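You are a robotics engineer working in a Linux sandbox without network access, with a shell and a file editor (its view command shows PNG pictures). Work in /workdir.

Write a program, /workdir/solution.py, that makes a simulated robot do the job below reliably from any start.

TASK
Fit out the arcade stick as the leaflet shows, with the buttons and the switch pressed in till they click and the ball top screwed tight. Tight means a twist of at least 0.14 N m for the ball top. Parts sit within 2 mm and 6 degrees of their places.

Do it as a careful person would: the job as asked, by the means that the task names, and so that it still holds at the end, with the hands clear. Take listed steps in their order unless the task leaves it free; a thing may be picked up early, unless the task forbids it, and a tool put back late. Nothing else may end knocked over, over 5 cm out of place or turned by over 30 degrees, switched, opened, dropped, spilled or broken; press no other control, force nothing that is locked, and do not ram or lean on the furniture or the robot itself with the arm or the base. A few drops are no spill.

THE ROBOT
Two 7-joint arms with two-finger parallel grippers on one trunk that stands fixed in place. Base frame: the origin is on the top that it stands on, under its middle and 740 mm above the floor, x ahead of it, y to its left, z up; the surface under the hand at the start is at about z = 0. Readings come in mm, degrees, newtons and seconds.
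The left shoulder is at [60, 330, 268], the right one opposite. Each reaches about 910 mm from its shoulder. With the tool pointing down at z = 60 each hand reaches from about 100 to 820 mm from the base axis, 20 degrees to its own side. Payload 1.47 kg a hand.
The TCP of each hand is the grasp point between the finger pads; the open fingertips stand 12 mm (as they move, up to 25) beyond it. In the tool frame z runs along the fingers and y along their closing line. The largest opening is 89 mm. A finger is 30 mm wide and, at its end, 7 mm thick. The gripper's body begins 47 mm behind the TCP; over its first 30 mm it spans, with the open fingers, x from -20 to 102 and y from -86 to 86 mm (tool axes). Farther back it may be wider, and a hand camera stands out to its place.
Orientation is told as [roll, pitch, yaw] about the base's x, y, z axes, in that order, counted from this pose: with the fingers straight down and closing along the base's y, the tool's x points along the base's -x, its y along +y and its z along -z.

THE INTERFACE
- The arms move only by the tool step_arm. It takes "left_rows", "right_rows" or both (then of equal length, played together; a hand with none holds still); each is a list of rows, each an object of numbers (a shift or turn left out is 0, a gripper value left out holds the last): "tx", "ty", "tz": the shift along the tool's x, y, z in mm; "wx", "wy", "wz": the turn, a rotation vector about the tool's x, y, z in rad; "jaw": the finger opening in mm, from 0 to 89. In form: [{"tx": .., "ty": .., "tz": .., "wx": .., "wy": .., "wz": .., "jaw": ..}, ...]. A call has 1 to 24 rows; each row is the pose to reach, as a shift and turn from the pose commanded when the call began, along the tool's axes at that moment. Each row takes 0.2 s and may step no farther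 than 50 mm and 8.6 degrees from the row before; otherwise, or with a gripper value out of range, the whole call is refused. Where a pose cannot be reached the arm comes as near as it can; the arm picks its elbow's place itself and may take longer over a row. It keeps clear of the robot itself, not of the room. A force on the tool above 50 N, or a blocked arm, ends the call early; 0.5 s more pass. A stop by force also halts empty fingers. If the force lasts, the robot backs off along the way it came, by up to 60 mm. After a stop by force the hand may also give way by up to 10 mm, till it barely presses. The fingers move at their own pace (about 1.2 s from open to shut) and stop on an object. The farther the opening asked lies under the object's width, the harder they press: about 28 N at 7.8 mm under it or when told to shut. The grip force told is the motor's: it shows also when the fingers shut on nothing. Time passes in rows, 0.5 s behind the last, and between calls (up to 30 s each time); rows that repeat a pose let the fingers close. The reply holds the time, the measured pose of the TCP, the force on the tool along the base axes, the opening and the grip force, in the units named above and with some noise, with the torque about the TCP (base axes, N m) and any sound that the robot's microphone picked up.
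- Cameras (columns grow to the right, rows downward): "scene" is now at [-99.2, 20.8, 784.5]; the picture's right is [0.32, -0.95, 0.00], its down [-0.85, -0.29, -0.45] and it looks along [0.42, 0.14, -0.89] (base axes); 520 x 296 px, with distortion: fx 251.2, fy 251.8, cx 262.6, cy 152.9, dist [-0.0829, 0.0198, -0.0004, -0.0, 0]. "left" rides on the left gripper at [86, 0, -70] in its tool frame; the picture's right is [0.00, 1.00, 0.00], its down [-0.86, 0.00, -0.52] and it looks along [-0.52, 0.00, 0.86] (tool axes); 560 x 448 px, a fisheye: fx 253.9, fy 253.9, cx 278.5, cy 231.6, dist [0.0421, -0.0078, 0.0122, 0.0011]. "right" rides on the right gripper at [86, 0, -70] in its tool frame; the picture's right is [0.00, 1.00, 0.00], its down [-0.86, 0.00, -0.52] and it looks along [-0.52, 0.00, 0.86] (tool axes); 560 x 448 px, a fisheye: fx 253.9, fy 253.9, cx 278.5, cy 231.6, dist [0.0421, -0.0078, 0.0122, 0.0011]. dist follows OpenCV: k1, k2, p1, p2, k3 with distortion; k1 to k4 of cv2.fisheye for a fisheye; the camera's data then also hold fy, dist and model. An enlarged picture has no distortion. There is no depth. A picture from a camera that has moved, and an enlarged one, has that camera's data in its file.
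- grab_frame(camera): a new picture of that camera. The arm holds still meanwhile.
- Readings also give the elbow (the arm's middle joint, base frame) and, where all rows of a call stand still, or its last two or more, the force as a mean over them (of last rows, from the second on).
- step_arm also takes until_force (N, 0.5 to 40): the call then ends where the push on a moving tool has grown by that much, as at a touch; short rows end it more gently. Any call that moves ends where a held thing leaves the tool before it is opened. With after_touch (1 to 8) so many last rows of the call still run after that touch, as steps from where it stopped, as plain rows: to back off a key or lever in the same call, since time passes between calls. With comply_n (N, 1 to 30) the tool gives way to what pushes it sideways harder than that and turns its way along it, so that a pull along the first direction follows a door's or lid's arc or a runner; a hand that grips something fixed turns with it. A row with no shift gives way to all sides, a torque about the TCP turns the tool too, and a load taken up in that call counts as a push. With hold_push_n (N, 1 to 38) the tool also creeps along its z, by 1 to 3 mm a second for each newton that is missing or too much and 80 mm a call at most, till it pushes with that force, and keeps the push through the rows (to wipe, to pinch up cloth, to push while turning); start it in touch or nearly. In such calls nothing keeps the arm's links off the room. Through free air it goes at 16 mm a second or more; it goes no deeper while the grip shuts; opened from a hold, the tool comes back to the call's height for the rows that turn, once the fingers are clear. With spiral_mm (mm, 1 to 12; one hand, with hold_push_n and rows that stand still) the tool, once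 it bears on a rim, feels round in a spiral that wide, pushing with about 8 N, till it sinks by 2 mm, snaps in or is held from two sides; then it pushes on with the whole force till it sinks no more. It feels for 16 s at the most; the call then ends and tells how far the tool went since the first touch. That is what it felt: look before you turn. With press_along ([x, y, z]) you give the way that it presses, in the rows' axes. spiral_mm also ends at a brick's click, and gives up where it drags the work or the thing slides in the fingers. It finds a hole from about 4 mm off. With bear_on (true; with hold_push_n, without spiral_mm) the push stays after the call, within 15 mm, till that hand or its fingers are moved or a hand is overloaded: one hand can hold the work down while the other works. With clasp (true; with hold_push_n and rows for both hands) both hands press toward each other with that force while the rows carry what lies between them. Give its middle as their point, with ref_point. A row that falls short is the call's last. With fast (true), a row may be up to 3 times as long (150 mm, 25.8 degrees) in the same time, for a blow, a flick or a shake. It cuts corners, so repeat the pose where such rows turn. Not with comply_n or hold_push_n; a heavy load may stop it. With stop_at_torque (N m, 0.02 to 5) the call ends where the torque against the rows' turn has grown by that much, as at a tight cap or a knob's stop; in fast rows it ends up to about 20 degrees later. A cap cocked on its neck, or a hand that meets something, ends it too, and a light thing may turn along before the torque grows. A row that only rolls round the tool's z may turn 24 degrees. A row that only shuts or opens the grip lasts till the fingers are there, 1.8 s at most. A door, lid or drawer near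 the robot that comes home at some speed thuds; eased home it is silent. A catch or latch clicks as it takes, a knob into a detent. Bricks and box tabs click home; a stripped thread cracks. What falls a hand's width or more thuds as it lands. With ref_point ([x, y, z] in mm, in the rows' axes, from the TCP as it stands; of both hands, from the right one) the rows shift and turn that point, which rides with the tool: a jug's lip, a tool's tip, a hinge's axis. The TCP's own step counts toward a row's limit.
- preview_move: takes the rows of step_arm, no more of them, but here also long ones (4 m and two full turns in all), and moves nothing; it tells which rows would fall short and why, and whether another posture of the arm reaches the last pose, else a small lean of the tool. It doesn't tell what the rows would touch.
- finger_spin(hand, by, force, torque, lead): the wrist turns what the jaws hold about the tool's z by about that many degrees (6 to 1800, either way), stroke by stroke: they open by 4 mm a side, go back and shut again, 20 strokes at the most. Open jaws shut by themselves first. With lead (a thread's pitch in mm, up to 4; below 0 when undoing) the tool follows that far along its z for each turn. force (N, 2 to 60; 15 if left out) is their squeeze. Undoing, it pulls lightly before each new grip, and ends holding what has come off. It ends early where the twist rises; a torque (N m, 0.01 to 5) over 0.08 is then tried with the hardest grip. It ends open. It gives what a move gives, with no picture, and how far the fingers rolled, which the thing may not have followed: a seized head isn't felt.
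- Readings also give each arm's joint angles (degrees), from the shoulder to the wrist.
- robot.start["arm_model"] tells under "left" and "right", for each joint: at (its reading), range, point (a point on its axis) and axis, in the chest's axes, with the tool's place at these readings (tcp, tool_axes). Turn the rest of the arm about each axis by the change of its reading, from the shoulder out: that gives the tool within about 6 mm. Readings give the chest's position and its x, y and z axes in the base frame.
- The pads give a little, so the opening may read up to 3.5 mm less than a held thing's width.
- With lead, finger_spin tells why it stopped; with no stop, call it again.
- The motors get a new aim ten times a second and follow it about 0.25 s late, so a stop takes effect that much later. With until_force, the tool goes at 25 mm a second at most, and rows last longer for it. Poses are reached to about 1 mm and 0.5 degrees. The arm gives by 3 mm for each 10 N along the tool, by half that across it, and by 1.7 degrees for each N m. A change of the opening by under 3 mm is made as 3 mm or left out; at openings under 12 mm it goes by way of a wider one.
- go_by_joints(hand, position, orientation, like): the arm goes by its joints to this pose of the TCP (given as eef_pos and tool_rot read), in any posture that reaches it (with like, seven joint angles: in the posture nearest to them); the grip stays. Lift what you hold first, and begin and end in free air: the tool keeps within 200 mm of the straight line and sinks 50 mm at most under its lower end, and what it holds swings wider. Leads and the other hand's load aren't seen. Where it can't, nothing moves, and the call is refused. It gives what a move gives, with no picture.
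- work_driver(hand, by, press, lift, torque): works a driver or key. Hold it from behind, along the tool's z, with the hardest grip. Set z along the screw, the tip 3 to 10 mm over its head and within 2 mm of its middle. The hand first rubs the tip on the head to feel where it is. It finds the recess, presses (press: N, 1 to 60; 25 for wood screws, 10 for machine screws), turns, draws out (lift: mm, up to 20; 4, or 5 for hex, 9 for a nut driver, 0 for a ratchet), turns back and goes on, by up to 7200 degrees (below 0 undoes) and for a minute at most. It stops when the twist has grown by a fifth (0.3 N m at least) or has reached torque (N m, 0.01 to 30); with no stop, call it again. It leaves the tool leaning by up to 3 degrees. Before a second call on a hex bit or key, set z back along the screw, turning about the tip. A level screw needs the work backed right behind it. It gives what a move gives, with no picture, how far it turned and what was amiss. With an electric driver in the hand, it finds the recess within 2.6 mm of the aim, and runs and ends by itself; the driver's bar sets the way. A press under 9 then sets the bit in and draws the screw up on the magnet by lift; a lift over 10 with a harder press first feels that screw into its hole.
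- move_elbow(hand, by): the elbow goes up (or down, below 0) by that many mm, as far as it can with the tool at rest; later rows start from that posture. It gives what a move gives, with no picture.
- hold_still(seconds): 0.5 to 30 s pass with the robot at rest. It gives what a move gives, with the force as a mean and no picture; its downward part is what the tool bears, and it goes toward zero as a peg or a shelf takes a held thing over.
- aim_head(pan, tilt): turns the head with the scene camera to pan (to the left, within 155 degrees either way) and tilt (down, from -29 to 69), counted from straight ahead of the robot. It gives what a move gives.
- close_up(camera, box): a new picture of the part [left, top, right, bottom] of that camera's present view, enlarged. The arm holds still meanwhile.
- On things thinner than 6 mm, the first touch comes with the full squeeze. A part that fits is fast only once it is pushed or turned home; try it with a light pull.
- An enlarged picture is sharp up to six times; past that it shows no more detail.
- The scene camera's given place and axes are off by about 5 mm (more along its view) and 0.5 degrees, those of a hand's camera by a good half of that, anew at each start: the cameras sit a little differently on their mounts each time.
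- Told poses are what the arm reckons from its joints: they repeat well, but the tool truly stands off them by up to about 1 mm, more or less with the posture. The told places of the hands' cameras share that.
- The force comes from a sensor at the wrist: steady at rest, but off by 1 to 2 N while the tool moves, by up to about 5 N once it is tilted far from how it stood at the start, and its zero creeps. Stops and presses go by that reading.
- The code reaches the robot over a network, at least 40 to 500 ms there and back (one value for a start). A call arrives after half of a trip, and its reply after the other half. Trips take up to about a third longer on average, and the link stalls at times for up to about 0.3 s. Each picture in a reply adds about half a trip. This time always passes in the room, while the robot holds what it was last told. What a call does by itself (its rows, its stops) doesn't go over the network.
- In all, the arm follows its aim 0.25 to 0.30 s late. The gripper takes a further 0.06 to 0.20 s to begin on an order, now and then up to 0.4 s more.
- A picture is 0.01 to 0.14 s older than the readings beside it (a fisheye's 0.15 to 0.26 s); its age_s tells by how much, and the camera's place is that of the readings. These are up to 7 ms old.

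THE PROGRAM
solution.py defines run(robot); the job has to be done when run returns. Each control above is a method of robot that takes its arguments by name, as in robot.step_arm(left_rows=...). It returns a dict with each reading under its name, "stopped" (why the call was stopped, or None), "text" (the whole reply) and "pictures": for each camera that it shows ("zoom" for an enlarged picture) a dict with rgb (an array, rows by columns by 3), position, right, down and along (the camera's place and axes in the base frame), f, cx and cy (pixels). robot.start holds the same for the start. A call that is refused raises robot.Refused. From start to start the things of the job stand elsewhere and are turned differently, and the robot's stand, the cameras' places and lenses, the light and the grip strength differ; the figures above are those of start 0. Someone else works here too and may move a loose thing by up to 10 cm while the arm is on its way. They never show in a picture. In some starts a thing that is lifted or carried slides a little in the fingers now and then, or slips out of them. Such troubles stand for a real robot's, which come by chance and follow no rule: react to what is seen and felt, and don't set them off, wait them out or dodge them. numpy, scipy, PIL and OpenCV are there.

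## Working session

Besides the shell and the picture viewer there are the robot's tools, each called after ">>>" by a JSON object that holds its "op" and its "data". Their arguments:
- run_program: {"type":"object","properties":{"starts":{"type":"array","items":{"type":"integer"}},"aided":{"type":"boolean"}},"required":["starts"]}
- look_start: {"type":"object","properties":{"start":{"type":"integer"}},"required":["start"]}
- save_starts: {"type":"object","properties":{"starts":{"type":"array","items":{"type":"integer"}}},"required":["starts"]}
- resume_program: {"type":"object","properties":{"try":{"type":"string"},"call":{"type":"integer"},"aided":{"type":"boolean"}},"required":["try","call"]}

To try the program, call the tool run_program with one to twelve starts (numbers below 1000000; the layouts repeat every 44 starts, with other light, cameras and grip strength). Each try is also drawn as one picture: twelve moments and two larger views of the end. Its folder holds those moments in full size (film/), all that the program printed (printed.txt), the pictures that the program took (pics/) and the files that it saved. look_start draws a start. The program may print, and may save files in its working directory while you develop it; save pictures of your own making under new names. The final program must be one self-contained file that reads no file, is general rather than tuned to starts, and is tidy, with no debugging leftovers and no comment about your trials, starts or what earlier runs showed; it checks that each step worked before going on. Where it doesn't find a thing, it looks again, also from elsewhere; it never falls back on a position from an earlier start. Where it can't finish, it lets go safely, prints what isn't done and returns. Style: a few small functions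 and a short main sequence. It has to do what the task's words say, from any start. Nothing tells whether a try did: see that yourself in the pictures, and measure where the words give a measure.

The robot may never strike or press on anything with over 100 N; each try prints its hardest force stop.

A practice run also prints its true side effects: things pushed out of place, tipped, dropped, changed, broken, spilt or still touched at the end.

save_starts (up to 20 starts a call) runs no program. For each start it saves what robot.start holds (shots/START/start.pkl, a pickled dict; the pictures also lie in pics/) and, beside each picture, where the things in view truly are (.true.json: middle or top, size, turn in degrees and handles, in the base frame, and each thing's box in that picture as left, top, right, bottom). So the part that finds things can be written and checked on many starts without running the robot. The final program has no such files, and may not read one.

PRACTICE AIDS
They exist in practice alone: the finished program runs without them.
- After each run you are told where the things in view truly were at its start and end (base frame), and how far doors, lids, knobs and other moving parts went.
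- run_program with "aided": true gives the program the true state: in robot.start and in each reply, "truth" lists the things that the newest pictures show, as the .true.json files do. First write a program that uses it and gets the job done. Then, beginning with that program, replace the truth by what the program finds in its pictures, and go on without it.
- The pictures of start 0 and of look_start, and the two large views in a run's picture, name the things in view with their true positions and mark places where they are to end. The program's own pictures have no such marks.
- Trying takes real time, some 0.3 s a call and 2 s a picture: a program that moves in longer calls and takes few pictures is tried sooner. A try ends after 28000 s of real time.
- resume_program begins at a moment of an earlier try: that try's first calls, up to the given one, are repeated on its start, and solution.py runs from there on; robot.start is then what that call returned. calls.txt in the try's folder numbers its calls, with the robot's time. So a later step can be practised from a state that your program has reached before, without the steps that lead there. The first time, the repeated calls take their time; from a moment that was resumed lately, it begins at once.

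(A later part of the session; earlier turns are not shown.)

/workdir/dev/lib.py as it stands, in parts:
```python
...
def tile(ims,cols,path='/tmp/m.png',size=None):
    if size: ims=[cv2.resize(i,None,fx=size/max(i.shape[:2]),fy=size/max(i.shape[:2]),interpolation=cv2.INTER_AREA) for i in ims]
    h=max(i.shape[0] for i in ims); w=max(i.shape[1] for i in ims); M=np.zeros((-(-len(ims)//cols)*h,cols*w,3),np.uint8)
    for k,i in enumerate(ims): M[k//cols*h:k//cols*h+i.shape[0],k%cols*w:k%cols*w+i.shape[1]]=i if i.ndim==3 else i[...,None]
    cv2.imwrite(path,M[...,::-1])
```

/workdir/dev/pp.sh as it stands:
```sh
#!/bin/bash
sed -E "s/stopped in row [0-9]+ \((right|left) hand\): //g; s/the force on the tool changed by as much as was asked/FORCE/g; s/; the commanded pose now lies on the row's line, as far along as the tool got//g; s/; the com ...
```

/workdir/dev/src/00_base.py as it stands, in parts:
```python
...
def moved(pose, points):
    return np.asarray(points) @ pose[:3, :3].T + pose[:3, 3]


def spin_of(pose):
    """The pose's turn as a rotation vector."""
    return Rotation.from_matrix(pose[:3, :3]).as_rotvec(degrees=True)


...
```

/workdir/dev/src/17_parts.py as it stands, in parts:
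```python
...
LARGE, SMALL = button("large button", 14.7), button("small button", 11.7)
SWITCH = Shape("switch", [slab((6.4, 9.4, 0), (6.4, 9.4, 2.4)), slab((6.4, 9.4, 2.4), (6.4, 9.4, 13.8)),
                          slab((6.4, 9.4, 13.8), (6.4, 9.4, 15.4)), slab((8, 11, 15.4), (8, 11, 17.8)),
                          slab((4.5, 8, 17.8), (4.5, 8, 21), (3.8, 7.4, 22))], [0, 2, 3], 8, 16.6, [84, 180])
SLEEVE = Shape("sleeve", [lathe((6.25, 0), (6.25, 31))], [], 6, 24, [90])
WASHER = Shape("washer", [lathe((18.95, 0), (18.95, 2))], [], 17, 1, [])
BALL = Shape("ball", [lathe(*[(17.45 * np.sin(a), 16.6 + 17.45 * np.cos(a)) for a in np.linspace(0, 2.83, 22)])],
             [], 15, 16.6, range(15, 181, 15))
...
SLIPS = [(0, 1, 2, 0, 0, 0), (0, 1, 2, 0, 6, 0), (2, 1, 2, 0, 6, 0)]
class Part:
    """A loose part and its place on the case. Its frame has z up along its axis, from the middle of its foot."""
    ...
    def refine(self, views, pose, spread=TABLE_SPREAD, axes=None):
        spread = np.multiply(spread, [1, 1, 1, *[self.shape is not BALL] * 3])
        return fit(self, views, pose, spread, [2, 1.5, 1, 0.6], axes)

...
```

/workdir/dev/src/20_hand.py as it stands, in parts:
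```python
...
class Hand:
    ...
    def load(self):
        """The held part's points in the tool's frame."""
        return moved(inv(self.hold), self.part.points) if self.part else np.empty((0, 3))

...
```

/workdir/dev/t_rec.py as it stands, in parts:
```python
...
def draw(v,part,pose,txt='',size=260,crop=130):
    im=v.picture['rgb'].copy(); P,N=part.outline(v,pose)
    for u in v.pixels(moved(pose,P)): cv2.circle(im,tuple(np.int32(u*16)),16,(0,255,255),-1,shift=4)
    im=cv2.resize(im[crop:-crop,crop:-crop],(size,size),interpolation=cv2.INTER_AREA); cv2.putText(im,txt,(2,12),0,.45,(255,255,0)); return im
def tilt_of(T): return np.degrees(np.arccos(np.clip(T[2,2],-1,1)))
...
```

```bash
cd /workdir; for n in 9 1; do echo "#### $n"; grep -v posture runs/020_start$n/log.txt | cut -c1-420 | sed 's/stopped in row/row/; s/ (left hand)//; s/ (right hand)//; s/the force on the tool changed/force/'; done
```

```text
#### 9
survey 71 [339.   20.5   0. ] t0.0
== the black sleeve call 71 t=124
   merit the black sleeve 0.67
   merit the black washer 0.00
  inspect 76 left [290. 460.   2.] [290.3 464.3  11. ] t91.8
  ! pick_up no hand gets there
   merit the black sleeve 0.45
  inspect 79 left [290.  448.8   2. ] None
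   merit the black sleeve 0.52
   merit the black washer 0.00
  inspect 82 left [266. 450.   2.] [290.4 433.3  10.5] t88.7
  ! pick_up no hand gets there
   merit the black sleeve 0.41
  inspect 85 left [290.6 448.8   2. ] None
   merit the black sleeve 0.57
   merit the black washer 0.15
  inspect 88 left [266. 450.   2.] [290.9 464.5  11.3] t92.3
  ! confirm it is not as it first seemed
  ! pick_up it is not as it first seemed
   merit the black sleeve 0.40
  inspect 98 left [290.7 449.1   2. ] None
   merit the black sleeve 0.43
  inspect 101 left [266. 450.   2.] None
   merit the black sleeve 1.00
   merit the black washer 0.11
  inspect 104 left [644. 252.   2.] [643.3 251.6   0.5] t0.3
  ! confirm it is not as it first seemed
  ! pick_up it is not as it first seemed
   merit the black sleeve 0.87
   merit the black washer 0.12
  inspect 117 left [643.2 251.6   2. ] [643.3 251.8   0.8] t3.8
  ! travel there is no clear way
  ! travel there is no clear way
  confirm 122 [643.4 251.9   0.8] t1.1 moved [-0. -1. -0.] err [-1.7  1.2  0.3] tilt 0
    123 step {'until_force': 8} [638.4 261.4  63.6] F [0.6 0.  0.4] w 24.9  
    124 step {'until_force': 6} [638.5 262.   42.7] F [0.5 0.  0.4] w 24.9  
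  picked 126 left hold [-5.5  9.5 42.4] t149.9 lean 30 w 12.0
  load 129 foot moved [-0.   1.2  1. ] turn [ 0.1 -0.   0.1] err [-1.   0.3  0.2] tilt 0
    131 step {'until_force': 6} [489.2 380.   49.3] F [-0.2 -0.5 -1.8] w 12.0  
    132 step {'until_force': 3} [489.3 380.3  43.5] F [-0.4 -0.2 -1.4] w 12.0 row 7: force  
   merit the black sleeve 1.00
   merit the black washer 0.11
  inspect 138 left [488. 392.   0.] [488.2 391.8  -0.6] t0.1
  confirm 143 [488.1 391.1   0.4] t0.1 moved [-0.1 -0.7  1. ] err [-1.9  0.  -0.1] tilt 0
    144 step {'until_force': 8} [487.7 390.7  65.9] F [0.1 0.  0.1] w 24.3  
    145 step {'until_force': 6} [488.5 391.   46.9] F [-0.1 -0.1  0. ] w 24.3  
  picked 147 left hold [ 0.2  0.  46.3] t179.8 lean 0 w 12.3
  load 150 foot moved [ 0.1 -0.4  0.5] turn [-0.  -0.1  0.1] err [-1.1 -0.6 -0.3] tilt 0
  case [338.8  20. ] 0.03 moved 0.5
    154 step {'until_force': 5} [327.2 107.6 100.8] F [-0.2 -0.3 -0.2] w 12.3  
== the black washer call 156 t=279
   merit the black washer 0.79
   merit the black sleeve 0.36
  inspect 160 left [344. 224.   2.] [341.  225.2  11.6] t2.9
  confirm 165 [342.5 223.9  13.3] t3.3 moved [ 1.6 -1.3  1.7] err [-1.6 -0.1  1.3] tilt 0
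    166 step {'until_force': 8} [342.6 223.   54.8] F [-0.1 -0.1  0. ] w 49.5  
    167 step {'until_force': 6} [342.2 224.1  35.4] F [-0.1 -0.3 -0.1] w 49.5  
  picked 169 left hold [-0.1  0.2 22.3] t179.7 lean 0 w 37.5
  load 172 foot moved [-0.3 -0.1  1.6] turn [-0.  -0.   0.1] err [-2.   0.1 -0.9] tilt 0
  case [338.8  20.1] 0.05 moved 0.1
    176 step {'until_force': 5} [327.  108.8  80.6] F [ 0.  -0.4 -0.1] w 37.5  
== the red ball call 178 t=315
   merit the red ball 0.78
   merit the red large button 0.65
  inspect 182 left [474. 110.   2.] [475.2 111.   -1.7] t0.0
  confirm 187 [473.7 110.2   0.1] t0.0 moved [-1.5 -0.8  1.8] err [-1.3  0.2 -0.3] tilt 0
    188 step {'until_force': 8} [473.7 110.3  54.9] F [-0.1 -0.3 -0.2] w 46.5  
    189 step {'until_force': 6} [473.  109.7  35.4] F [-0.1 -0.3 -0.2] w 46.5  
  picked 191 left hold [-0.7  0.  35.5] t179.9 lean 0 w 34.8
  load 194 foot moved [-1.6 -0.1 -0.2] turn [-0.  0.  0.] err [-1.7 -0.7 -0.3] tilt 1
  case [338.8  20. ] 0.02 moved 0.1
    198 step {'until_force': 4} [328.8 109.1 125.5] F [-0.1 -0.4  0.2] w 34.8 row 7: force  
    199 step {'hold_push_n': 5} [328.9 109.1 125.5] F [-1.5  0.9  4.7] w 34.8  
    200 fing {'by': 1800, 'force': 25, 'torque': 0.2, 'lead': 1} [327.3 109.2 123.4] F [ 0.  -0.3 -0.3] w 51.3  
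      t: 411.5
left_eef_pos: [327.3, 109.2, 123.4]
left_tool_rot: [0.0, 0.2, -59.9]
left_contact_force: [0.0, -0.3, -0.3]
left_mean force: [-0.15, -0.33, -0.44]
left_ft_torque: [0.06, 0.01, 0.0]
left_grip_width: 51.3
left_grip_force: 0.0
left_joint angles: [101.2, -28.7, -61.8, 148.8, -33.1, 50.9, -174.8]
left_elbow: [129.1, 437.8, 537.0]
right_eef_pos: [76.8, -781.0, 449.7]
right_tool_rot: [0.0, 0.1, 9
    201 fing {'by': 1800, 'force': 25, 'torque': 0.2, 'lead': 1} [327.6 108.1 122.3] F [-0.2 -0.3 -0.2] w 51.3  
      t: 478.6
left_eef_pos: [327.6, 108.1, 122.3]
left_tool_rot: [0.2, 0.4, -60.7]
left_contact_force: [-0.2, -0.3, -0.2]
left_mean force: [-0.13, -0.23, -0.43]
left_ft_torque: [0.05, -0.03, 0.01]
left_grip_width: 51.3
left_grip_force: 0.0
left_joint angles: [102.2, -28.5, -62.5, 148.6, -33.4, 51.0, -175.2]
left_elbow: [130.9, 436.1, 537.1]
right_eef_pos: [76.9, -781.0, 449.7]
right_tool_rot: [0.0, 0.1
    202 fing {'by': 1800, 'force': 25, 'torque': 0.2, 'lead': 1} [327.8 108.6 121.3] F [-0.2 -0.5 -0.6] w 51.6 the twist at the wrist rose to the torque asked for 
      t: 516.5
left_eef_pos: [327.8, 108.6, 121.3]
left_tool_rot: [0.5, 0.1, 89.8]
left_contact_force: [-0.2, -0.5, -0.6]
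left_mean force: [-0.06, -0.39, -0.47]
left_ft_torque: [0.08, -0.03, 0.0]
left_grip_width: 51.6
left_grip_force: 0.0
left_joint angles: [64.6, -15.1, -25.6, 150.4, -8.7, 44.0, -44.1]
left_elbow: [67.0, 367.0, 562.8]
right_eef_pos: [76.8, -781.0, 449.7]
right_tool_rot: [0.0, 0.1, 92.0
    203 fing {'by': 1800, 'force': 25, 'torque': 0.2, 'lead': 1} [327.8 108.6 121.4] F [ 0.2 -0.4 -0.4] w 50.7 the twist at the wrist rose to the torque asked for 
      t: 529.5
left_eef_pos: [327.8, 108.6, 121.4]
left_tool_rot: [0.5, 0.1, 87.2]
left_contact_force: [0.2, -0.4, -0.4]
left_mean force: [0.09, -0.34, -0.4]
left_ft_torque: [0.06, 0.04, 0.01]
left_grip_width: 50.7
left_grip_force: 0.1
left_joint angles: [64.2, -15.0, -25.2, 150.3, -8.6, 44.0, -46.7]
left_elbow: [67.0, 367.0, 562.8]
right_eef_pos: [76.8, -781.0, 449.7]
right_tool_rot: [0.0, 0.1, 92.0]
r
calls 204 cpu 29 wall 742
#### 1
survey 71 [290.4 -29.4   0. ] t0.0
== the black sleeve call 71 t=103
   merit the black sleeve 0.73
   merit the black washer -0.07
  inspect 76 left [348. 308.   2.] [348.1 297.3   8. ] t91.8
  confirm 81 [347.1 328.3   6.5] t87.1 moved [-0.2 -0.1 -0.5] err [ 0.6 -0.2  1.3] tilt 90
    82 step {'until_force': 8} [345.7 302.2  51.6] F [ 0.  -0.3  0.8] w 25.0  
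    83 step {'until_force': 6} [345.4 302.2  32.2] F [-0.3  0.5  2. ] w 25.0  
  picked 85 left hold [23.7  0.  28.5] t120.0 lean 28 w 11.5
  load 88 foot moved [-4.2 -0.3 12.4] turn [-0.1  8.7 -0. ] err [-2.9 -5.  -8.9] tilt 177
    90 step {'until_force': 6} [353.5  43.6 103.4] F [-0.2  0.5 -0.4] w 11.5  
    91 step {'until_force': 3} [353.8  43.7  94.8] F [-0.3  0.5 -0.5] w 11.5  
   merit the black sleeve 0.82
   merit the black washer 0.00
  inspect 97 left [340.4  20.6  55. ] [345.4  28.9  56.7] t1.8
  ! confirm it is not as it first seemed
  ! pick_up it is not as it first seemed
   merit the black sleeve 0.75
   merit the black washer 0.00
  inspect 107 left [345.9  29.   55. ] [344.8  29.9  53. ] t2.0
  confirm 112 [344.4  27.7  55.8] t1.1 moved [-0.8 -2.6  2.8] err [ 0.3 -0.   0.3] tilt 180
    113 step {'until_force': 8} [344.8  27.2 121.7] F [-0.1  0.   0.1] w 24.3  
    114 step {'until_force': 6} [344.3  28.5 101.8] F [ 0.3 -0.2  0.2] w 24.3  
  picked 116 left hold [-0.5  0.2 45.7] t179.9 lean 0 w 12.2
  load 119 foot moved [-1.   0.5  1.7] turn [-0.  -3.4  0.5] err [ 0.3 -0.1 -0.8] tilt 180
  case [290.6 -29.5] 0.04 moved 0.2
    123 step {'until_force': 5} [276.3  57.9 129.5] F [ 0.  -0.3  0.2] w 12.2 row 8: force  
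    124 step {'hold_push_n': 8, 'spiral_mm': 4} [276.1  57.8  97.9] F [ 0.3 -0.2  0.9] w 11.5 row 3: it sank and bears again, or is 
    125 step {'until_force': 5} [275.9  57.8 101.2] F [ 0.1 -0.2  0. ] w 11.5  
== the black washer call 127 t=193
   merit the black washer 0.20
  inspect 132 left [230. 398.   2.] None
   merit the black washer 0.78
   merit the black sleeve 0.18
  inspect 135 left [284. 202.   2.] [284.4 199.7  11.9] t0.2
  confirm 140 [285.2 199.3  12.6] t0.6 moved [ 0.8 -0.4  0.7] err [0.2 0.4 0.6] tilt 0
    141 step {'until_force': 8} [285.5 199.7  53.5] F [0.2 0.1 0. ] w 49.9  
    142 step {'until_force': 6} [285.3 199.4  34.6] F [ 0.1 -0.2  0.5] w 50.6  
  picked 144 left hold [-0.1  0.1 22.2] t179.7 lean 0 w 38.1
  load 147 foot moved [-0.2  0.1  2. ] turn [ 0.1 -1.4  0. ] err [-0.3 -0.  -1.5] tilt 0
  case [290.5 -29.6] 0.05 moved 0.1
    151 step {'until_force': 5} [278.6  57.7 106.1] F [0.2 0.  0.4] w 38.1 row 8: force  
    152 step {'hold_push_n': 8, 'spiral_mm': 4} [278.2  58.7  79.4] F [0.2 0.3 1. ] w 38.1 row 3: it sank and bears again, or is 
    153 step {'until_force': 5} [278.   58.8  81.6] F [ 0.1 -0.2 -0.1] w 38.1  
== the red ball call 155 t=236
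   merit the red ball 0.59
   merit the red large button 0.98
  inspect 159 left [120. -28.   2.] None
   merit the red ball 0.60
   merit the red large button 0.95
  inspect 162 left [438. -58.   2.] None
   merit the red ball 1.00
   merit the red large button 0.73
  inspect 165 left [ 52. 218.   2.] [ 56.3 217.7  -0.6] t0.0
  confirm 170 [ 56.3 217.2   0. ] t0.0 moved [ 0.  -0.5  0.7] err [ 1.3  0.2 -0.4] tilt 0
    171 step {'until_force': 8} [ 47.1 211.9  51.1] F [ 0.6 -0.7  0.4] w 46.7  
    172 step {'until_force': 6} [ 47.2 212.3  31.8] F [ 0.6 -0.8  0.7] w 46.7  
  picked 174 left hold [-8.9 -5.2 31.8] t145.2 lean 35 w 34.9
  ! travel there is no clear way
  ! travel there is no clear way
  ! travel there is no clear way
  ! travel there is no clear way
  ! travel there is no clear way
  ! travel there is no clear way
  ! travel there is no clear way
  ! travel there is no clear way
  ! set_down no hand gets there
  ! travel there is no clear way
  ! travel there is no clear way
  ! travel there is no clear way
  ! travel there is no clear way
  ! travel there is no clear way
  ! travel there is no clear way
  ! travel there is no clear way
  ! travel there is no clear way
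  ! set_down no hand gets there
  ! travel there is no clear way
  ! travel there is no clear way
   merit the red ball 0.94
   merit the red large button 0.75
  inspect 179 left [ 56.3 217.7   2. ] [ 63.2 215.1  -0.9] t0.0
  ! travel there is no clear way
  ! travel there is no clear way
  confirm 185 [ 61.1 214.    1.1] t0.0 moved [-2.  -1.1  2. ] err [1.1 0.  0.7] tilt 32
    186 step {'until_force': 8} [ 71.  208.2  52.8] F [-0.5 -0.2  0.5] w 46.7  
    187 step {'until_force': 6} [ 69.9 209.8  32.6] F [-0.6 -0.2  0.5] w 46.7  
  picked 189 left hold [ 8.4 -4.8 31.5] t145.3 lean 35 w 34.9
  load 192 foot moved [-0.1 -0.2 -0.7] turn [0.1 0.  0.1] err [-1.2 -0.2  1.1] tilt 17
    194 step {'until_force': 6} [ 435.6 -162.7   38.9] F [ 0.4 -0.6  0. ] w 34.9  
    195 step {'until_force': 3} [ 435.6 -162.6   35.1] F [ 0.7 -0.5  0.5] w 34.9 row 4: force  
   merit the red ball 0.99
   merit the red large button 0.75
  inspect 208 right [ 440. -160.    0.] [ 445.5 -159.    -1.3] t0.0
  confirm 213 [ 445.3 -157.6    0.2] t0.0 moved [-0.2  1.4  1.5] err [ 0.3 -0.6 -0.2] tilt 0
    214 step {'until_force': 8} [ 444.3 -157.2   55.1] F [0.  0.3 0.7] w 46.7  
    215 step {'until_force': 6} [ 445.7 -158.1   34.7] F [-0.1  0.6  0.9] w 46.7  
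  picked 217 right hold [ 0.5  0.  34.7] t179.6 lean 0 w 33.6
  load 220 foot moved [-2.5 -0.6  1. ] turn [-0.  0.  0.] err [-0.6 -1.5 -1. ] tilt 0
  case [290.4 -30.3] 0.26 moved 0.7
    224 step {'until_force': 4} [279.1  58.7 125.1] F [0.1 0.1 0.5] w 33.6 row 7: force 
    225 step {'hold_push_n': 5} [279.2  58.8 125.1] F [-1.1 -3.5  3.7] w 33.6  
    226 fing {'by': 1800, 'force': 25, 'torque': 0.2, 'lead': 1} [278.8  58.5 123.1] F [0.3 0.4 0.3] w 50.6  
      t: 409.0
left_eef_pos: [75.9, 781.5, 450.4]
left_tool_rot: [0.0, 0.2, -92.1]
left_contact_force: [0.1, -0.4, -0.3]
left_mean force: [0.09, -0.33, -0.29]
left_ft_torque: [0.06, 0.02, -0.01]
left_grip_width: 46.7
left_grip_force: 0.1
left_joint angles: [64.3, 0.4, -152.4, 80.4, 0.2, 99.7, -0.3]
left_elbow: [63.1, 381.1, 561.0]
right_eef_pos: [278.8, 58.5, 123.1]
right_tool_rot: [0.0, -0.1, 84.9]
rig
    227 fing {'by': 1800, 'force': 25, 'torque': 0.2, 'lead': 1} [279.   58.8 121.2] F [0.1 0.7 0.5] w 50.6  
      t: 475.8
left_eef_pos: [75.9, 781.5, 450.4]
left_tool_rot: [0.0, 0.2, -92.1]
left_contact_force: [0.0, -0.4, -0.2]
left_mean force: [-0.04, -0.32, -0.22]
left_ft_torque: [0.05, -0.01, -0.01]
left_grip_width: 46.7
left_grip_force: 0.0
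left_joint angles: [64.2, 0.4, -152.3, 80.4, 0.2, 99.7, -0.3]
left_elbow: [63.1, 381.1, 561.0]
right_eef_pos: [279.0, 58.8, 121.2]
right_tool_rot: [0.2, 0.2, 84.7]
ri
    228 fing {'by': 1800, 'force': 25, 'torque': 0.2, 'lead': 1} [279.1  58.5 120.8] F [-0.4  0.6  0.3] w 49.6 the twist at the wrist rose to the torque asked for 
      t: 511.6
left_eef_pos: [75.9, 781.5, 450.4]
left_tool_rot: [0.0, 0.2, -92.1]
left_contact_force: [-0.1, -0.4, -0.4]
left_mean force: [-0.03, -0.39, -0.32]
left_ft_torque: [0.06, -0.02, -0.01]
left_grip_width: 46.7
left_grip_force: 0.0
left_joint angles: [64.1, 0.4, -152.2, 80.4, 0.2, 99.7, -0.3]
left_elbow: [63.1, 381.1, 561.0]
right_eef_pos: [279.1, 58.5, 120.8]
right_tool_rot: [-0.5, 0.0, -103.3
    229 fing {'by': 1800, 'force': 25, 'torque': 0.2, 'lead': 1} [279.1  58.4 120.7] F [-0.2  0.7  0.4] w 50.9 the twist at the wrist rose to the torque asked for 
      t: 524.6
left_eef_pos: [75.9, 781.5, 450.4]
left_tool_rot: [0.0, 0.2, -92.1]
left_contact_force: [0.0, -0.4, -0.2]
left_mean force: [-0.01, -0.38, -0.33]
left_ft_torque: [0.06, -0.01, -0.01]
left_grip_width: 46.7
left_grip_force: 0.1
left_joint angles: [64.1, 0.4, -152.2, 80.4, 0.2, 99.7, -0.3]
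left_elbow: [63.1, 381.1, 561.0]
right_eef_pos: [279.1, 58.4, 120.7]
right_tool_rot: [-0.5, 0.0, -107.2]
calls 230 cpu 30 wall 792
```

```bash
cd /workdir; cat > dev/lg.sh <<'E'
#!/bin/bash
# lg.sh run: compact log
grep -v -E 'posture|^(left|right)_|^ri?g?$|^ +t: ' /workdir/runs/$1*/log.txt | cut -c1-220 | sed -E "s/stopped in row/row/; s/ \((left|right) hand\)//; s/the force on the tool changed/force/; s/step \{'until_force': ([0-9]+)\}/uf\1/; s/ +/ /g" | uniq -c | sed -E 's/^ +1 //; s/^ +([0-9]+) /\1x /'
E
chmod +x dev/lg.sh; dev/lg.sh 020_start16 | head -50;  dev/lg.sh 020_start19 | tail -32
```

```text
survey 70 [291.1 -29.5 0. ] t0.0
== the black sleeve call 70 t=104
 merit the black sleeve 0.97
 merit the black washer 0.11
 inspect 74 left [252. 166. 2.] [258.9 167.9 8.3] t88.2
 confirm 79 [230.6 165.4 12.7] t91.5 moved [ 2.6 -1.2 3.5] err [ 2. -0.1 2.3] tilt 90
80x uf8 [259.3 167.9 55.2] F [-0.1 0. 0.6] w 24.8 
81x uf6 [258.8 166.4 37.5] F [ 0.4 -0.2 3. ] w 24.8 
 picked 83 left hold [24.7 0. 27.7] t119.8 lean 31 w 12.0
 load 86 foot moved [-2.8 0.3 1.5] turn [ 0. 0.1 -0. ] err [1.3 0.7 0.7] tilt 6
88x uf6 [354.4 41.3 91.9] F [ 0.4 -0.4 0.7] w 12.0 
89x uf3 [354.1 41.4 87.1] F [ 0.6 -0.3 1. ] w 12.0 row 5: force 
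 merit the black sleeve 0.86
 merit the black washer 0.00
 inspect 95 left [341.4 20.3 55. ] [338.7 19.8 55.3] t3.5
 confirm 100 [338.8 19.9 54.5] t0.2 moved [-0.7 -0.4 -0.8] err [ 0.8 0.9 -1. ] tilt 0
101x uf8 [339.1 19.5 119.4] F [ 0.6 -0.2 0.6] w 24.0 
102x uf6 [338.5 20.1 100.3] F [0.1 0. 0.2] w 24.0 
 picked 104 left hold [-0.3 0.3 45.8] t179.6 lean 0 w 11.6
 load 107 foot moved [-0. 0.4 0.9] turn [ 0. 0. -0.1] err [ 0.3 -0.5 -1. ] tilt 0
 case [290.4 -29.6] -0.25 moved 0.8
111x uf5 [278.2 58.2 128.6] F [0.2 0. 0.3] w 11.6 row 8: force 
112x step {'hold_push_n': 8, 'spiral_mm': 4} [277.3 57.4 97.2] F [0.5 0.6 1. ] w 11.6 row 3: it sank and bears again, or is 
113x uf5 [277.4 57.5 100. ] F [0.2 0.1 0.1] w 11.6 
== the black washer call 115 t=180
 merit the black washer 0.80
 merit the black sleeve 0.20
 inspect 119 left [304. 180. 2.] [301.9 177.5 11.6] t3.0
 confirm 124 [303.3 176.6 12. ] t0.8 moved [ 1.4 -0.9 0.4] err [0.3 0.6 0. ] tilt 0
125x uf8 [303.6 175.8 53. ] F [0. 0.8 0.3] w 50.4 
126x uf6 [303.3 177.1 34.3] F [0.1 0.2 0.6] w 50.4 
 picked 128 left hold [-0.1 0.5 22.4] t179.8 lean 0 w 38.0
 load 131 foot moved [-0.2 0.2 1.4] turn [-0. -1.4 0. ] err [-0.3 -0.4 -1.4] tilt 0
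 case [290.3 -29.9] -0.24 moved 0.2
135x uf5 [278. 57.7 105.2] F [0.1 0.4 0.3] w 38.0 row 8: force 
136x step {'hold_push_n': 8, 'spiral_mm': 4} [277.2 57.9 100.9] F [0.2 0.4 1.6] w 37.6 row 3: it sank and bears again, or is 
137x uf5 [277.5 57.5 101. ] F [-0.2 0.6 1.6] w 37.6 row 3: force 
138x step {'hold_push_n': 8, 'spiral_mm': 4} [278.5 59.7 99.8] F [ 3.2 1.7 -0.5] w 36.4 row 3: it sank and bears again, or is 
139x uf5 [278.6 59.1 98.1] F [2.2 0.8 1.3] w 36.4 row 3: force 
140x step {'hold_push_n': 8, 'spiral_mm': 4} [279.5 59.6 97.8] F [0.1 0.3 0.4] w 36.0 row 3: it sank and bears again, or is 
 ! feed it does not go in
 ! install it does not go in
 ! set_down no hand gets there
 merit the black washer 0.00
 inspect 146 left [301.9 177.5 2. ] None
 merit the black washer 0.14
 inspect 149 left [ 204. -294. 2.] None
 merit the black washer 0.00
 inspect 153 left [232. 400. 2.] None
 merit the black washer -0.08
110x uf8 [343.3 227. 54.5] F [0. 0. 0.] w 49.6 
111x uf6 [343.1 226.8 34.7] F [-0.1 0.1 0.1] w 49.6 
 picked 113 left hold [-0.2 -0.1 22.5] t179.6 lean 0 w 38.1
 load 116 foot moved [ 0.1 -0. -0.1] turn [-0. 0. -0.] err [1.1 0.9 1.5] tilt 0
 case [340. 20.9] -0.30 moved 0.2
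120x uf5 [328.4 107.8 80.7] F [0.5 1.8 0.2] w 38.1 
== the red ball call 122 t=198
 merit the red ball 0.61
 merit the red large button 0.97
 inspect 130 right [ 318. -358. 2.] None
 merit the red ball 0.60
 merit the red large button 0.98
 inspect 134 right [108. 160. 2.] None
 merit the red ball 0.83
 merit the red large button 0.71
 inspect 144 left [438. 396. 2.] [436.2 394.9 -0.4] t0.0
 confirm 149 [438. 394.4 0.7] t0.0 moved [ 1.8 -0.5 1.2] err [0. 1.4 0.3] tilt 103
150x uf8 [437.6 394. 55.7] F [-0.1 0.3 0.1] w 46.6 
151x uf6 [438.5 394.5 35.8] F [0.2 0.4 0.4] w 46.6 
 picked 153 left hold [ 0. -0.1 34.9] t179.8 lean 0 w 33.7
 load 156 foot moved [ 0.1 -0.3 1.8] turn [ 0. 0. -0.] err [-1. -0.7 -1.2] tilt 105
 case [340.1 21. ] -0.34 moved 0.2
160x uf4 [329.2 108.8 127.4] F [0. 0.3 0.7] w 33.3 row 8: force 
161x step {'hold_push_n': 5} [329.6 108.5 127.3] F [-1. 1.1 4.7] w 33.3 
162x fing {'by': 1800, 'force': 25, 'torque': 0.2, 'lead': 1} [328.8 108.2 124.7] F [0.1 0.2 0.2] w 0.0 the grip shut on nothing 

163x fing {'by': 1800, 'force': 25, 'torque': 0.2, 'lead': 1} [328.9 108.2 124.7] F [-0.1 0.2 0.3] w 0.0 the jaws are shut, and hold nothing 
164x fing {'by': 1800, 'force': 25, 'torque': 0.2, 'lead': 1} [328.8 108.2 124.7] F [0.1 0.1 0.2] w 0.0 the jaws are shut, and hold nothing 

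165x fing {'by': 1800, 'force': 25, 'torque': 0.2, 'lead': 1} [328.8 108.2 124.7] F [0.1 0.3 0.1] w 0.0 the jaws are shut, and hold nothing 

calls 166 cpu 20 wall 393
```

```bash
cd /workdir; cat > dev/t_a.py <<'E'
exec(open('/workdir/dev/t_rec.py').read().split("if __name__")[0])
ims=[]
for run,ns in (('020_start16',[(86,SLEEVE),(107,SLEEVE),(131,WASHER)]),('020_start1',[(88,SLEEVE),(119,SLEEVE),(147,WASHER),(220,BALL)]),('020_start9',[(172,WASHER),(194,BALL)]),('020_start19',[(116,WASHER),(156,BALL)])):
    H,V,s=load(f'runs/{run}/views.pkl'); B={v.tag[1]:v for v in V}
    for n,sh in ns:
        v=B[n]; p=Part(sh,'red' if sh is BALL else 'black',None); e=v.tool@inv(v.x['hold'])
        ims.append(draw(v,p,e,f'{run[9:]} {n}',380,40))
        print(run,n,sh.name,*['| %s %.2f'%((inv(v.tool)@(q-e))[:3,3],sh_) for q,sh_ in (p.refine([v],e,sp,v.tool) for sp in SLIPS+[(2,1,0,0,0,0)])])
tile(ims,4)
E
python dev/t_a.py
```

```text
020_start16 86 sleeve | [-0.    0.54 -2.46] 0.44 | [0.98 0.36 1.39] 0.64 | [-2.94  0.29  5.5 ] 0.69 | [-1.8   0.43  0.  ] 0.53
020_start16 107 sleeve | [0.   0.39 0.86] 0.90 | [-0.21  0.38  0.86] 0.88 | [-0.23  0.4   0.91] 0.87 | [ 0.46  0.4  -0.  ] 0.69
020_start16 131 washer | [-0.   -0.02  1.06] 0.76 | [-0.02  0.16  1.21] 0.96 | [ 1.46  0.18 -0.49] 0.99 | [1.05 0.17 0.  ] 0.99
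020_start1 88 sleeve | [-0.   -0.42 -0.26] 0.36 | [ 2.08 -0.49  7.5 ] 0.57 | [-1.26 -0.46  6.97] 0.40 | [-0.2  -0.48 -0.  ] 0.36
020_start1 119 sleeve | [0.   0.46 0.57] 0.56 | [-0.95  0.53  1.56] 0.60 | [-0.62  0.53  1.05] 0.59 | [0.47 0.53 0.  ] 0.51
020_start1 147 washer | [0.   0.04 1.61] 0.57 | [-0.02  0.07  1.83] 0.97 | [1.21 0.04 0.51] 0.99 | [1.63 0.03 0.  ] 0.99
020_start1 220 ball | [-0.   -0.49 -0.98] 0.46 | [-0.   -0.49 -0.98] 0.46 | [-2.58 -0.6   1.01] 0.80 | [-1.33 -0.56 -0.  ] 0.75
020_start9 172 washer | [-0.   -0.07  1.25] 0.99 | [-0.   -0.07  1.26] 0.99 | [ 0.28 -0.05  0.95] 0.99 | [0.96 0.01 0.  ] 0.76
020_start9 194 ball | [-0.   -0.14 -1.46] 0.44 | [-0.   -0.14 -1.46] 0.44 | [-1.64 -0.05 -0.23] 0.79 | [-1.91 -0.07 -0.  ] 0.80
020_start19 116 washer | [ 0.   -0.06 -0.  ] 0.86 | [ 0.01 -0.12 -0.02] 0.90 | [-0.73 -0.16  0.82] 0.95 | [-0.08 -0.08  0.  ] 0.87
020_start19 156 ball | [ 0.   -0.34  1.88] 0.74 | [ 0.   -0.34  1.88] 0.74 | [ 1.89 -0.28  0.38] 0.80 | [ 2.28 -0.25 -0.  ] 0.81
```

View /tmp/m.png

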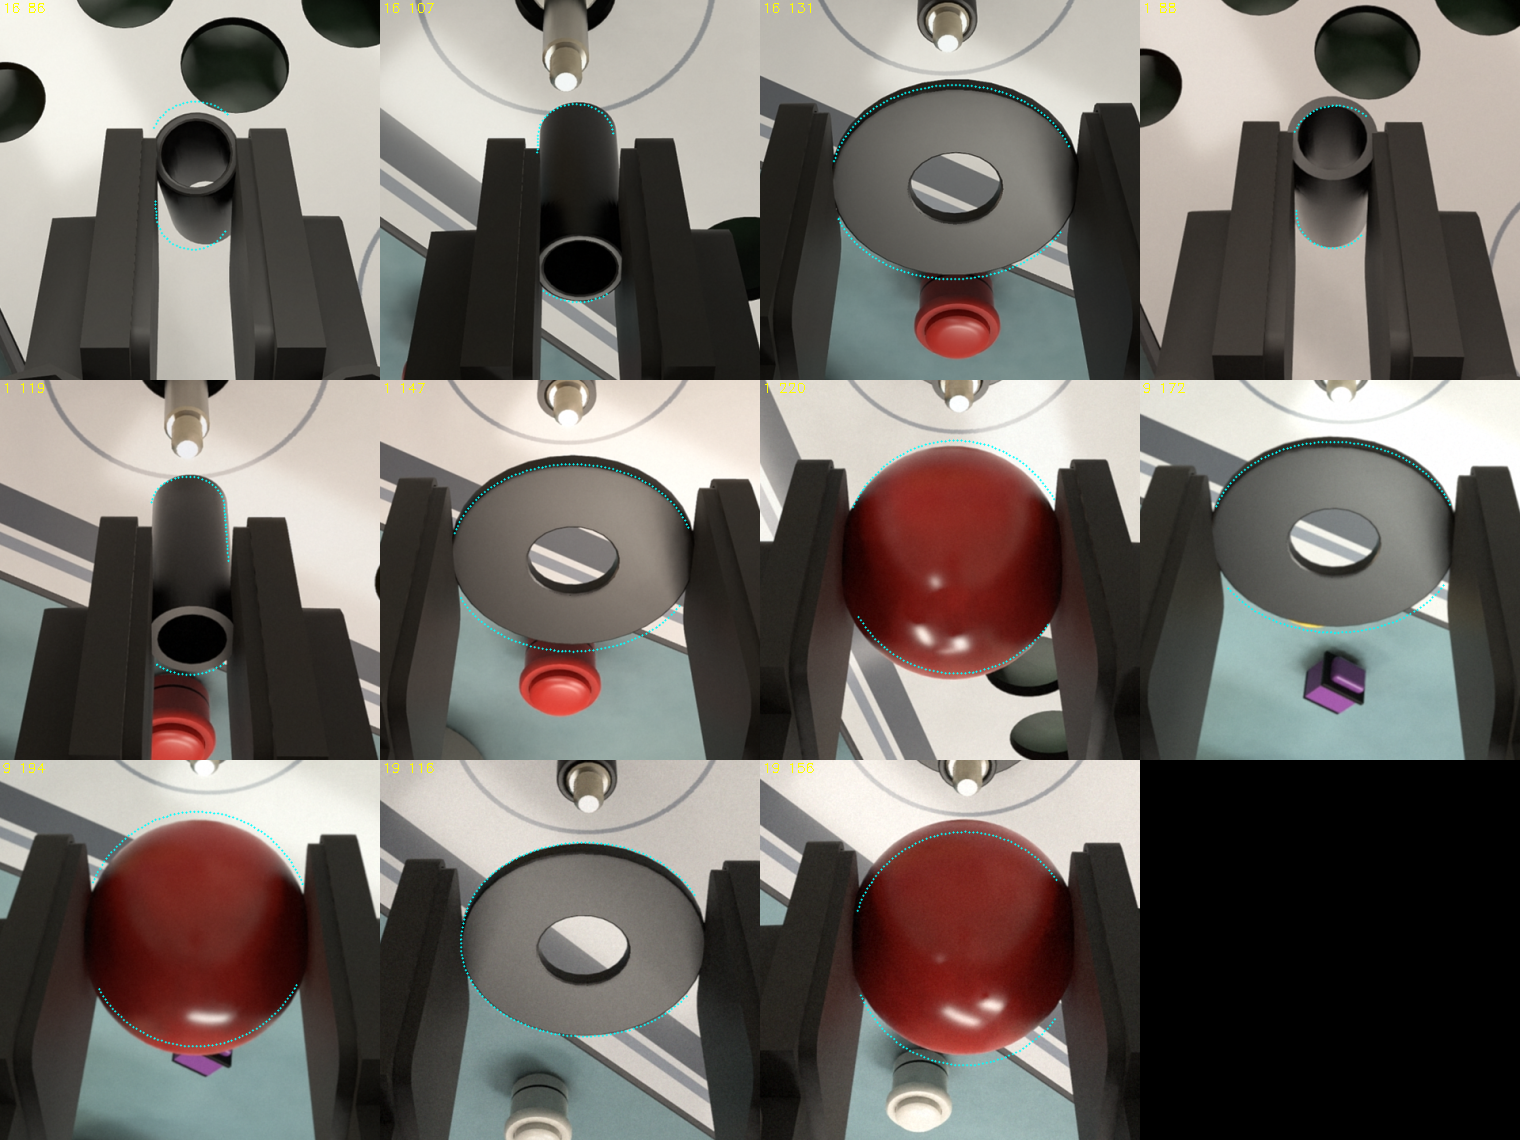

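```bash
cd /workdir; cat > dev/t_a.py <<'E'
exec(open('/workdir/dev/t_rec.py').read().split("if __name__")[0])
NAMES={x.name:x for x in (LARGE,SMALL,SWITCH,SLEEVE,WASHER,BALL)}
for run in ('020_start16','020_start1','020_start9','020_start19','019_start3'):
    path=f'runs/{run}/views.pkl'; H,V,s=load(path); P=pickle.load(open(path,'rb'))[2]
    print(run,{k:(h.mount[:3,3].round(1),spin_of(h.mount).round(2)) for k,h in H.items()})
    for i,nm,col,pose,tag in P:
        if tag!='conf' or tilt_of(pose)>10: continue
        p=Part(NAMES[nm],col,None); v=V[i]; a=V[i-1]; w=V[i+1]
        if w.x['hold'] is None: continue
        r=[p.refine([u],pose,(2,2,0,0,0,0),u.tool) for u in (a,v)]
        e=w.tool@inv(w.x['hold']); q=p.refine([w],e,(2,2,0,0,0,0),w.tool)
        print('  ',nm,v.hand.name,'first',(inv(a.tool)@(r[0][0]-pose))[:2,3],'second',(inv(v.tool)@(r[1][0]-pose))[:2,3],'%.2f'%r[1][1],'hand',(inv(w.tool)@(q[0]-e))[:2,3],'%.2f'%q[1],'tilt %.1f'%tilt_of(pose),'z %.1f'%pose[2,3])
E
python dev/t_a.py
```

```text
020_start16 {'right': (array([-0.1, -1.7, -1.8]), array([ 0.07, -0.29, -0.13])), 'left': (array([-2. ,  1.1, -2.5]), array([0.01, 0.07, 0.22]))}
   sleeve left first [0.18 0.  ] second [-0.01  0.  ] 0.97 hand [0.46 0.4 ] 0.69 tilt 0.2 z 54.5
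   washer left first [-0.2  -0.16] second [0.08 0.  ] 1.00 hand [1.05 0.17] 0.99 tilt 0.8 z 12.0
020_start1 {'right': (array([-0.1,  0.9,  1.9]), array([ 0.03, -0.18, -0.17])), 'left': (array([-1.8, -1.2,  3.9]), array([ 0.18, -0.45, -0.26]))}
   sleeve left first [-0.01 -0.04] second [0.31 0.15] 0.64 hand [0.48 0.52] 0.53 tilt 1.1 z 55.8
   washer left first [-0.06 -0.01] second [ 0.03 -0.04] 1.00 hand [1.63 0.04] 0.99 tilt 0.6 z 12.6
   ball left first [-0.12  0.02] second [-0.3   0.04] 0.56 hand [-0.61 -0.2 ] 0.53 tilt 0.0 z 1.1
   ball right first [-0.33  0.11] second [0.39 0.15] 0.91 hand [-1.32 -0.57] 0.75 tilt 0.0 z 0.2
020_start9 {'right': (array([0., 0., 0.]), array([0., 0., 0.])), 'left': (array([ 4.4, -1.4,  5. ]), array([-0.13, -0.04, -0.12]))}
   sleeve left first [0.09 0.05] second [-0.12 -0.02] 0.98 hand [0.64 1.24] 0.79 tilt 1.1 z 0.8
   sleeve left first [ 0.03 -0.03] second [-0.06 -0.02] 0.86 hand [ 0.46 -0.33] 0.93 tilt 0.1 z 0.4
   washer left first [ 0.14 -0.25] second [-0.12  0.04] 0.75 hand [0.96 0.01] 0.77 tilt 3.3 z 13.3
   ball left first [-0.1   0.06] second [ 0.07 -0.13] 0.71 hand [-1.91 -0.07] 0.80 tilt 0.0 z 0.1
020_start19 {'right': (array([-1.2, -1.1,  2.8]), array([ 0.22, -0.12, -0.01])), 'left': (array([ 0.8,  0.4, -3. ]), array([-0.13, -0.11, -0.09]))}
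   sleeve left first [-0.07 -0.04] second [ 0.05 -0.04] 0.94 hand [ 0.16 -0.96] 0.77 tilt 0.1 z -0.1
   washer left first [-0.11 -0.68] second [-0.3   0.03] 0.72 hand [-0.08 -0.08] 0.87 tilt 4.3 z 13.1
   ball left first [-0.53 -0.56] second [0.32 0.01] 1.00 hand [ 2.28 -0.25] 0.80 tilt 0.0 z 0.7
019_start3 {'right': (array([ 0.3,  0.7, -0.4]), array([ 0.07, -0.24, -0.16])), 'left': (array([-2.2, -0.1,  4.3]), array([0.13, 0.02, 0.05]))}
   switch right first [0.04 0.05] second [-0.02  0.09] 0.67 hand [0.13 0.42] 0.80 tilt 1.1 z 0.3
   small button right first [-1.18 -0.26] second [0.03 0.02] 0.99 hand [-0.02 -0.42] 0.83 tilt 0.7 z 0.1
   small button right first [ 0.03 -0.03] second [ 0.   -0.04] 0.70 hand [-1.42 -0.19] 0.48 tilt 0.3 z -0.4
   large button left first [-0.18  0.22] second [0.15 0.18] 0.68 hand [1.09 0.48] 0.51 tilt 3.0 z 0.5
```

```bash
cd /workdir; cat > dev/t_a.py <<'E'
exec(open('/workdir/dev/t_rec.py').read().split("if __name__")[0])
for run in ('020_start1','020_start9'):
    path=f'runs/{run}/views.pkl'; H,V,s=load(path)
    for v in V[16:]:
        d=moved(inv(v.tool),v.told[:3,3])-v.hand.eye[:3,3]
        if v.x['hold'] is not None: print(v.tag[1],v.x['part'],d, 'toolx',v.tool[:2,0], v.picture.get('age_s'), v.x['hold'][:3,3])
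print({k:v for k,v in V[-2].picture.items() if k!='rgb'})
E
python dev/t_a.py; grep -E "^(13[6-9]|14[0-9]) " runs/020_start1/calls.txt
```

```text
88 the black sleeve [ 1.23 -1.04 -0.37] toolx [-0.25 -0.43] 0.248 [23.74  0.01 28.5 ]
119 the black sleeve [ 2.07 -0.01 -0.  ] toolx [0.87 0.5 ] 0.228 [-0.51  0.19 45.73]
121 the black sleeve [ 2.07 -0.01 -0.  ] toolx [0.87 0.5 ] 0.231 [-2.12  1.16 47.33]
147 the black washer [ 2.03 -0.36  0.05] toolx [0.87 0.49] 0.252 [-0.05  0.09 22.21]
149 the black washer [ 2.03 -0.36  0.05] toolx [0.87 0.49] 0.239 [ 0.16  0.48 24.19]
192 the red ball [ 0.11 -0.49  0.47] toolx [-0.81 -0.47] 0.257 [ 8.39 -4.8  31.49]
220 the red ball [-0.79 -0.5  -0.19] toolx [0.25 0.97] 0.233 [ 0.46  0.01 34.68]
222 the red ball [-0.79 -0.5  -0.19] toolx [0.25 0.97] 0.236 [-1.8   1.24 35.63]
129 the black sleeve [-0.94  1.19 -0.19] toolx [-0.   -0.87] 0.177 [-5.47  9.45 42.4 ]
150 the black sleeve [-1.8  -0.19  0.05] toolx [0.71 0.7 ] 0.156 [ 0.15  0.04 46.29]
152 the black sleeve [-1.73 -0.26  0.05] toolx [0.71 0.7 ] 0.162 [ 0.11 -0.36 46.78]
172 the black washer [-1.69 -0.13 -0.21] toolx [0.86 0.5 ] 0.17 [-0.08  0.15 22.31]
174 the black washer [-1.69 -0.13 -0.21] toolx [0.86 0.5 ] 0.166 [ 0.09  0.46 23.91]
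194 the red ball [-1.91 -0.03 -0.2 ] toolx [0.87 0.5 ] 0.177 [-0.69  0.04 35.54]
196 the red ball [-1.91 -0.03 -0.1 ] toolx [0.87 0.5 ] 0.166 [-2.32  0.1  35.29]
{'position': array([401.3, 151.3, 225.7]), 'right': array([ 0.5 , -0.87,  0.  ]), 'down': array([-0.74, -0.42,  0.52]), 'along': array([-0.45, -0.26, -0.86]), 'f': 946.5, 'cx': 323.2, 'cy': 14.8, 'age_s': 0.177}
136 206.1 s go_by_joints
137 207.5 s step_arm
138 208.6 s step_arm
139 209.7 s hold_still
140 209.8 s close_up
141 211.7 s step_arm
142 213.2 s step_arm
143 214.9 s step_arm
144 216.1 s step_arm
145 220.1 s go_by_joints
146 221.2 s hold_still
147 221.3 s close_up
148 222.9 s hold_still
149 223.0 s grab_frame
```

```bash
cd /workdir; cat > dev/t_a.py <<'E'
exec(open('/workdir/dev/t_rec.py').read().split("if __name__")[0])
for run in ('020_start1','020_start9','020_start16','020_start19','019_start3'):
    path=f'runs/{run}/views.pkl'; H,V,s=load(path)
    for h in H.values():
        W=[v for v in V if v.hand is h]
        A=np.vstack([np.c_[np.eye(3),v.tool[:3,:3]] for v in W]); b=np.concatenate([(v.told-v.tool)[:3,3] for v in W])
        x=np.linalg.lstsq(np.vstack([A,[0,0,0,0,0,1]]),np.r_[b,-70],rcond=None)[0]; r=(A@x-b).reshape(-1,3)
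        ang=np.array([spin_of(inv(v.tool@h.eye)@v.told) for v in W])
        print(run,h.name,len(W),'base',x[:3],'tool',x[3:],'rms',r.std(0),'max',abs(r).max(0),'rot',ang.mean(0),ang.std(0))
E
python dev/t_a.py
```

```text
020_start1 right 14 base [-0.69 -0.25  1.08] tool [ 86.17  -0.03 -70.  ] rms [0.21 0.14 0.19] max [0.36 0.39 0.28] rot [-0.05  0.07  0.09] [0.06 0.05 0.04]
020_start1 left 31 base [0.86 0.31 0.54] tool [ 86.32  -0.02 -69.92] rms [0.12 0.16 0.17] max [0.29 0.43 0.39] rot [-0.06  0.14  0.05] [0.06 0.04 0.04]
020_start9 right 10 base [0.63 0.25 1.05] tool [ 86.29   0.02 -70.  ] rms [0.17 0.17 0.16] max [0.32 0.37 0.35] rot [0.01 0.03 0.04] [0.03 0.02 0.05]
020_start9 left 35 base [-0.84 -0.21  0.44] tool [ 86.27   0.   -69.99] rms [0.11 0.13 0.2 ] max [0.26 0.33 0.63] rot [ 0.02 -0.01 -0.03] [0.03 0.04 0.03]
020_start16 right 27 base [-0.59 -0.4   1.07] tool [ 86.2   -0.05 -70.  ] rms [0.15 0.16 0.16] max [0.29 0.31 0.38] rot [-0.03 -0.03 -0.  ] [0.03 0.03 0.03]
020_start16 left 43 base [0.84 0.44 0.48] tool [ 86.27   0.02 -69.99] rms [0.16 0.15 0.17] max [0.42 0.41 0.41] rot [-0.03  0.04 -0.03] [0.03 0.03 0.03]
020_start19 right 12 base [-0.24 -0.75  1.17] tool [ 86.31   0.06 -70.  ] rms [0.1  0.21 0.13] max [0.21 0.31 0.22] rot [-0.06 -0.14 -0.05] [0.06 0.04 0.04]
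020_start19 left 23 base [0.46 0.99 0.57] tool [ 86.19   0.1  -70.  ] rms [0.13 0.17 0.14] max [0.36 0.47 0.31] rot [ 0.   -0.14 -0.01] [0.06 0.05 0.02]
019_start3 right 111 base [-0.18  0.53  0.86] tool [ 86.26  -0.03 -70.02] rms [0.16 0.16 0.16] max [0.42 0.44 0.43] rot [ 0.06 -0.02 -0.09] [0.06 0.07 0.05]
019_start3 left 101 base [ 0.15 -0.84  0.34] tool [ 86.25  -0.01 -70.  ] rms [0.15 0.16 0.17] max [0.43 0.39 0.41] rot [ 0.07 -0.12 -0.08] [0.06 0.04 0.04]
```

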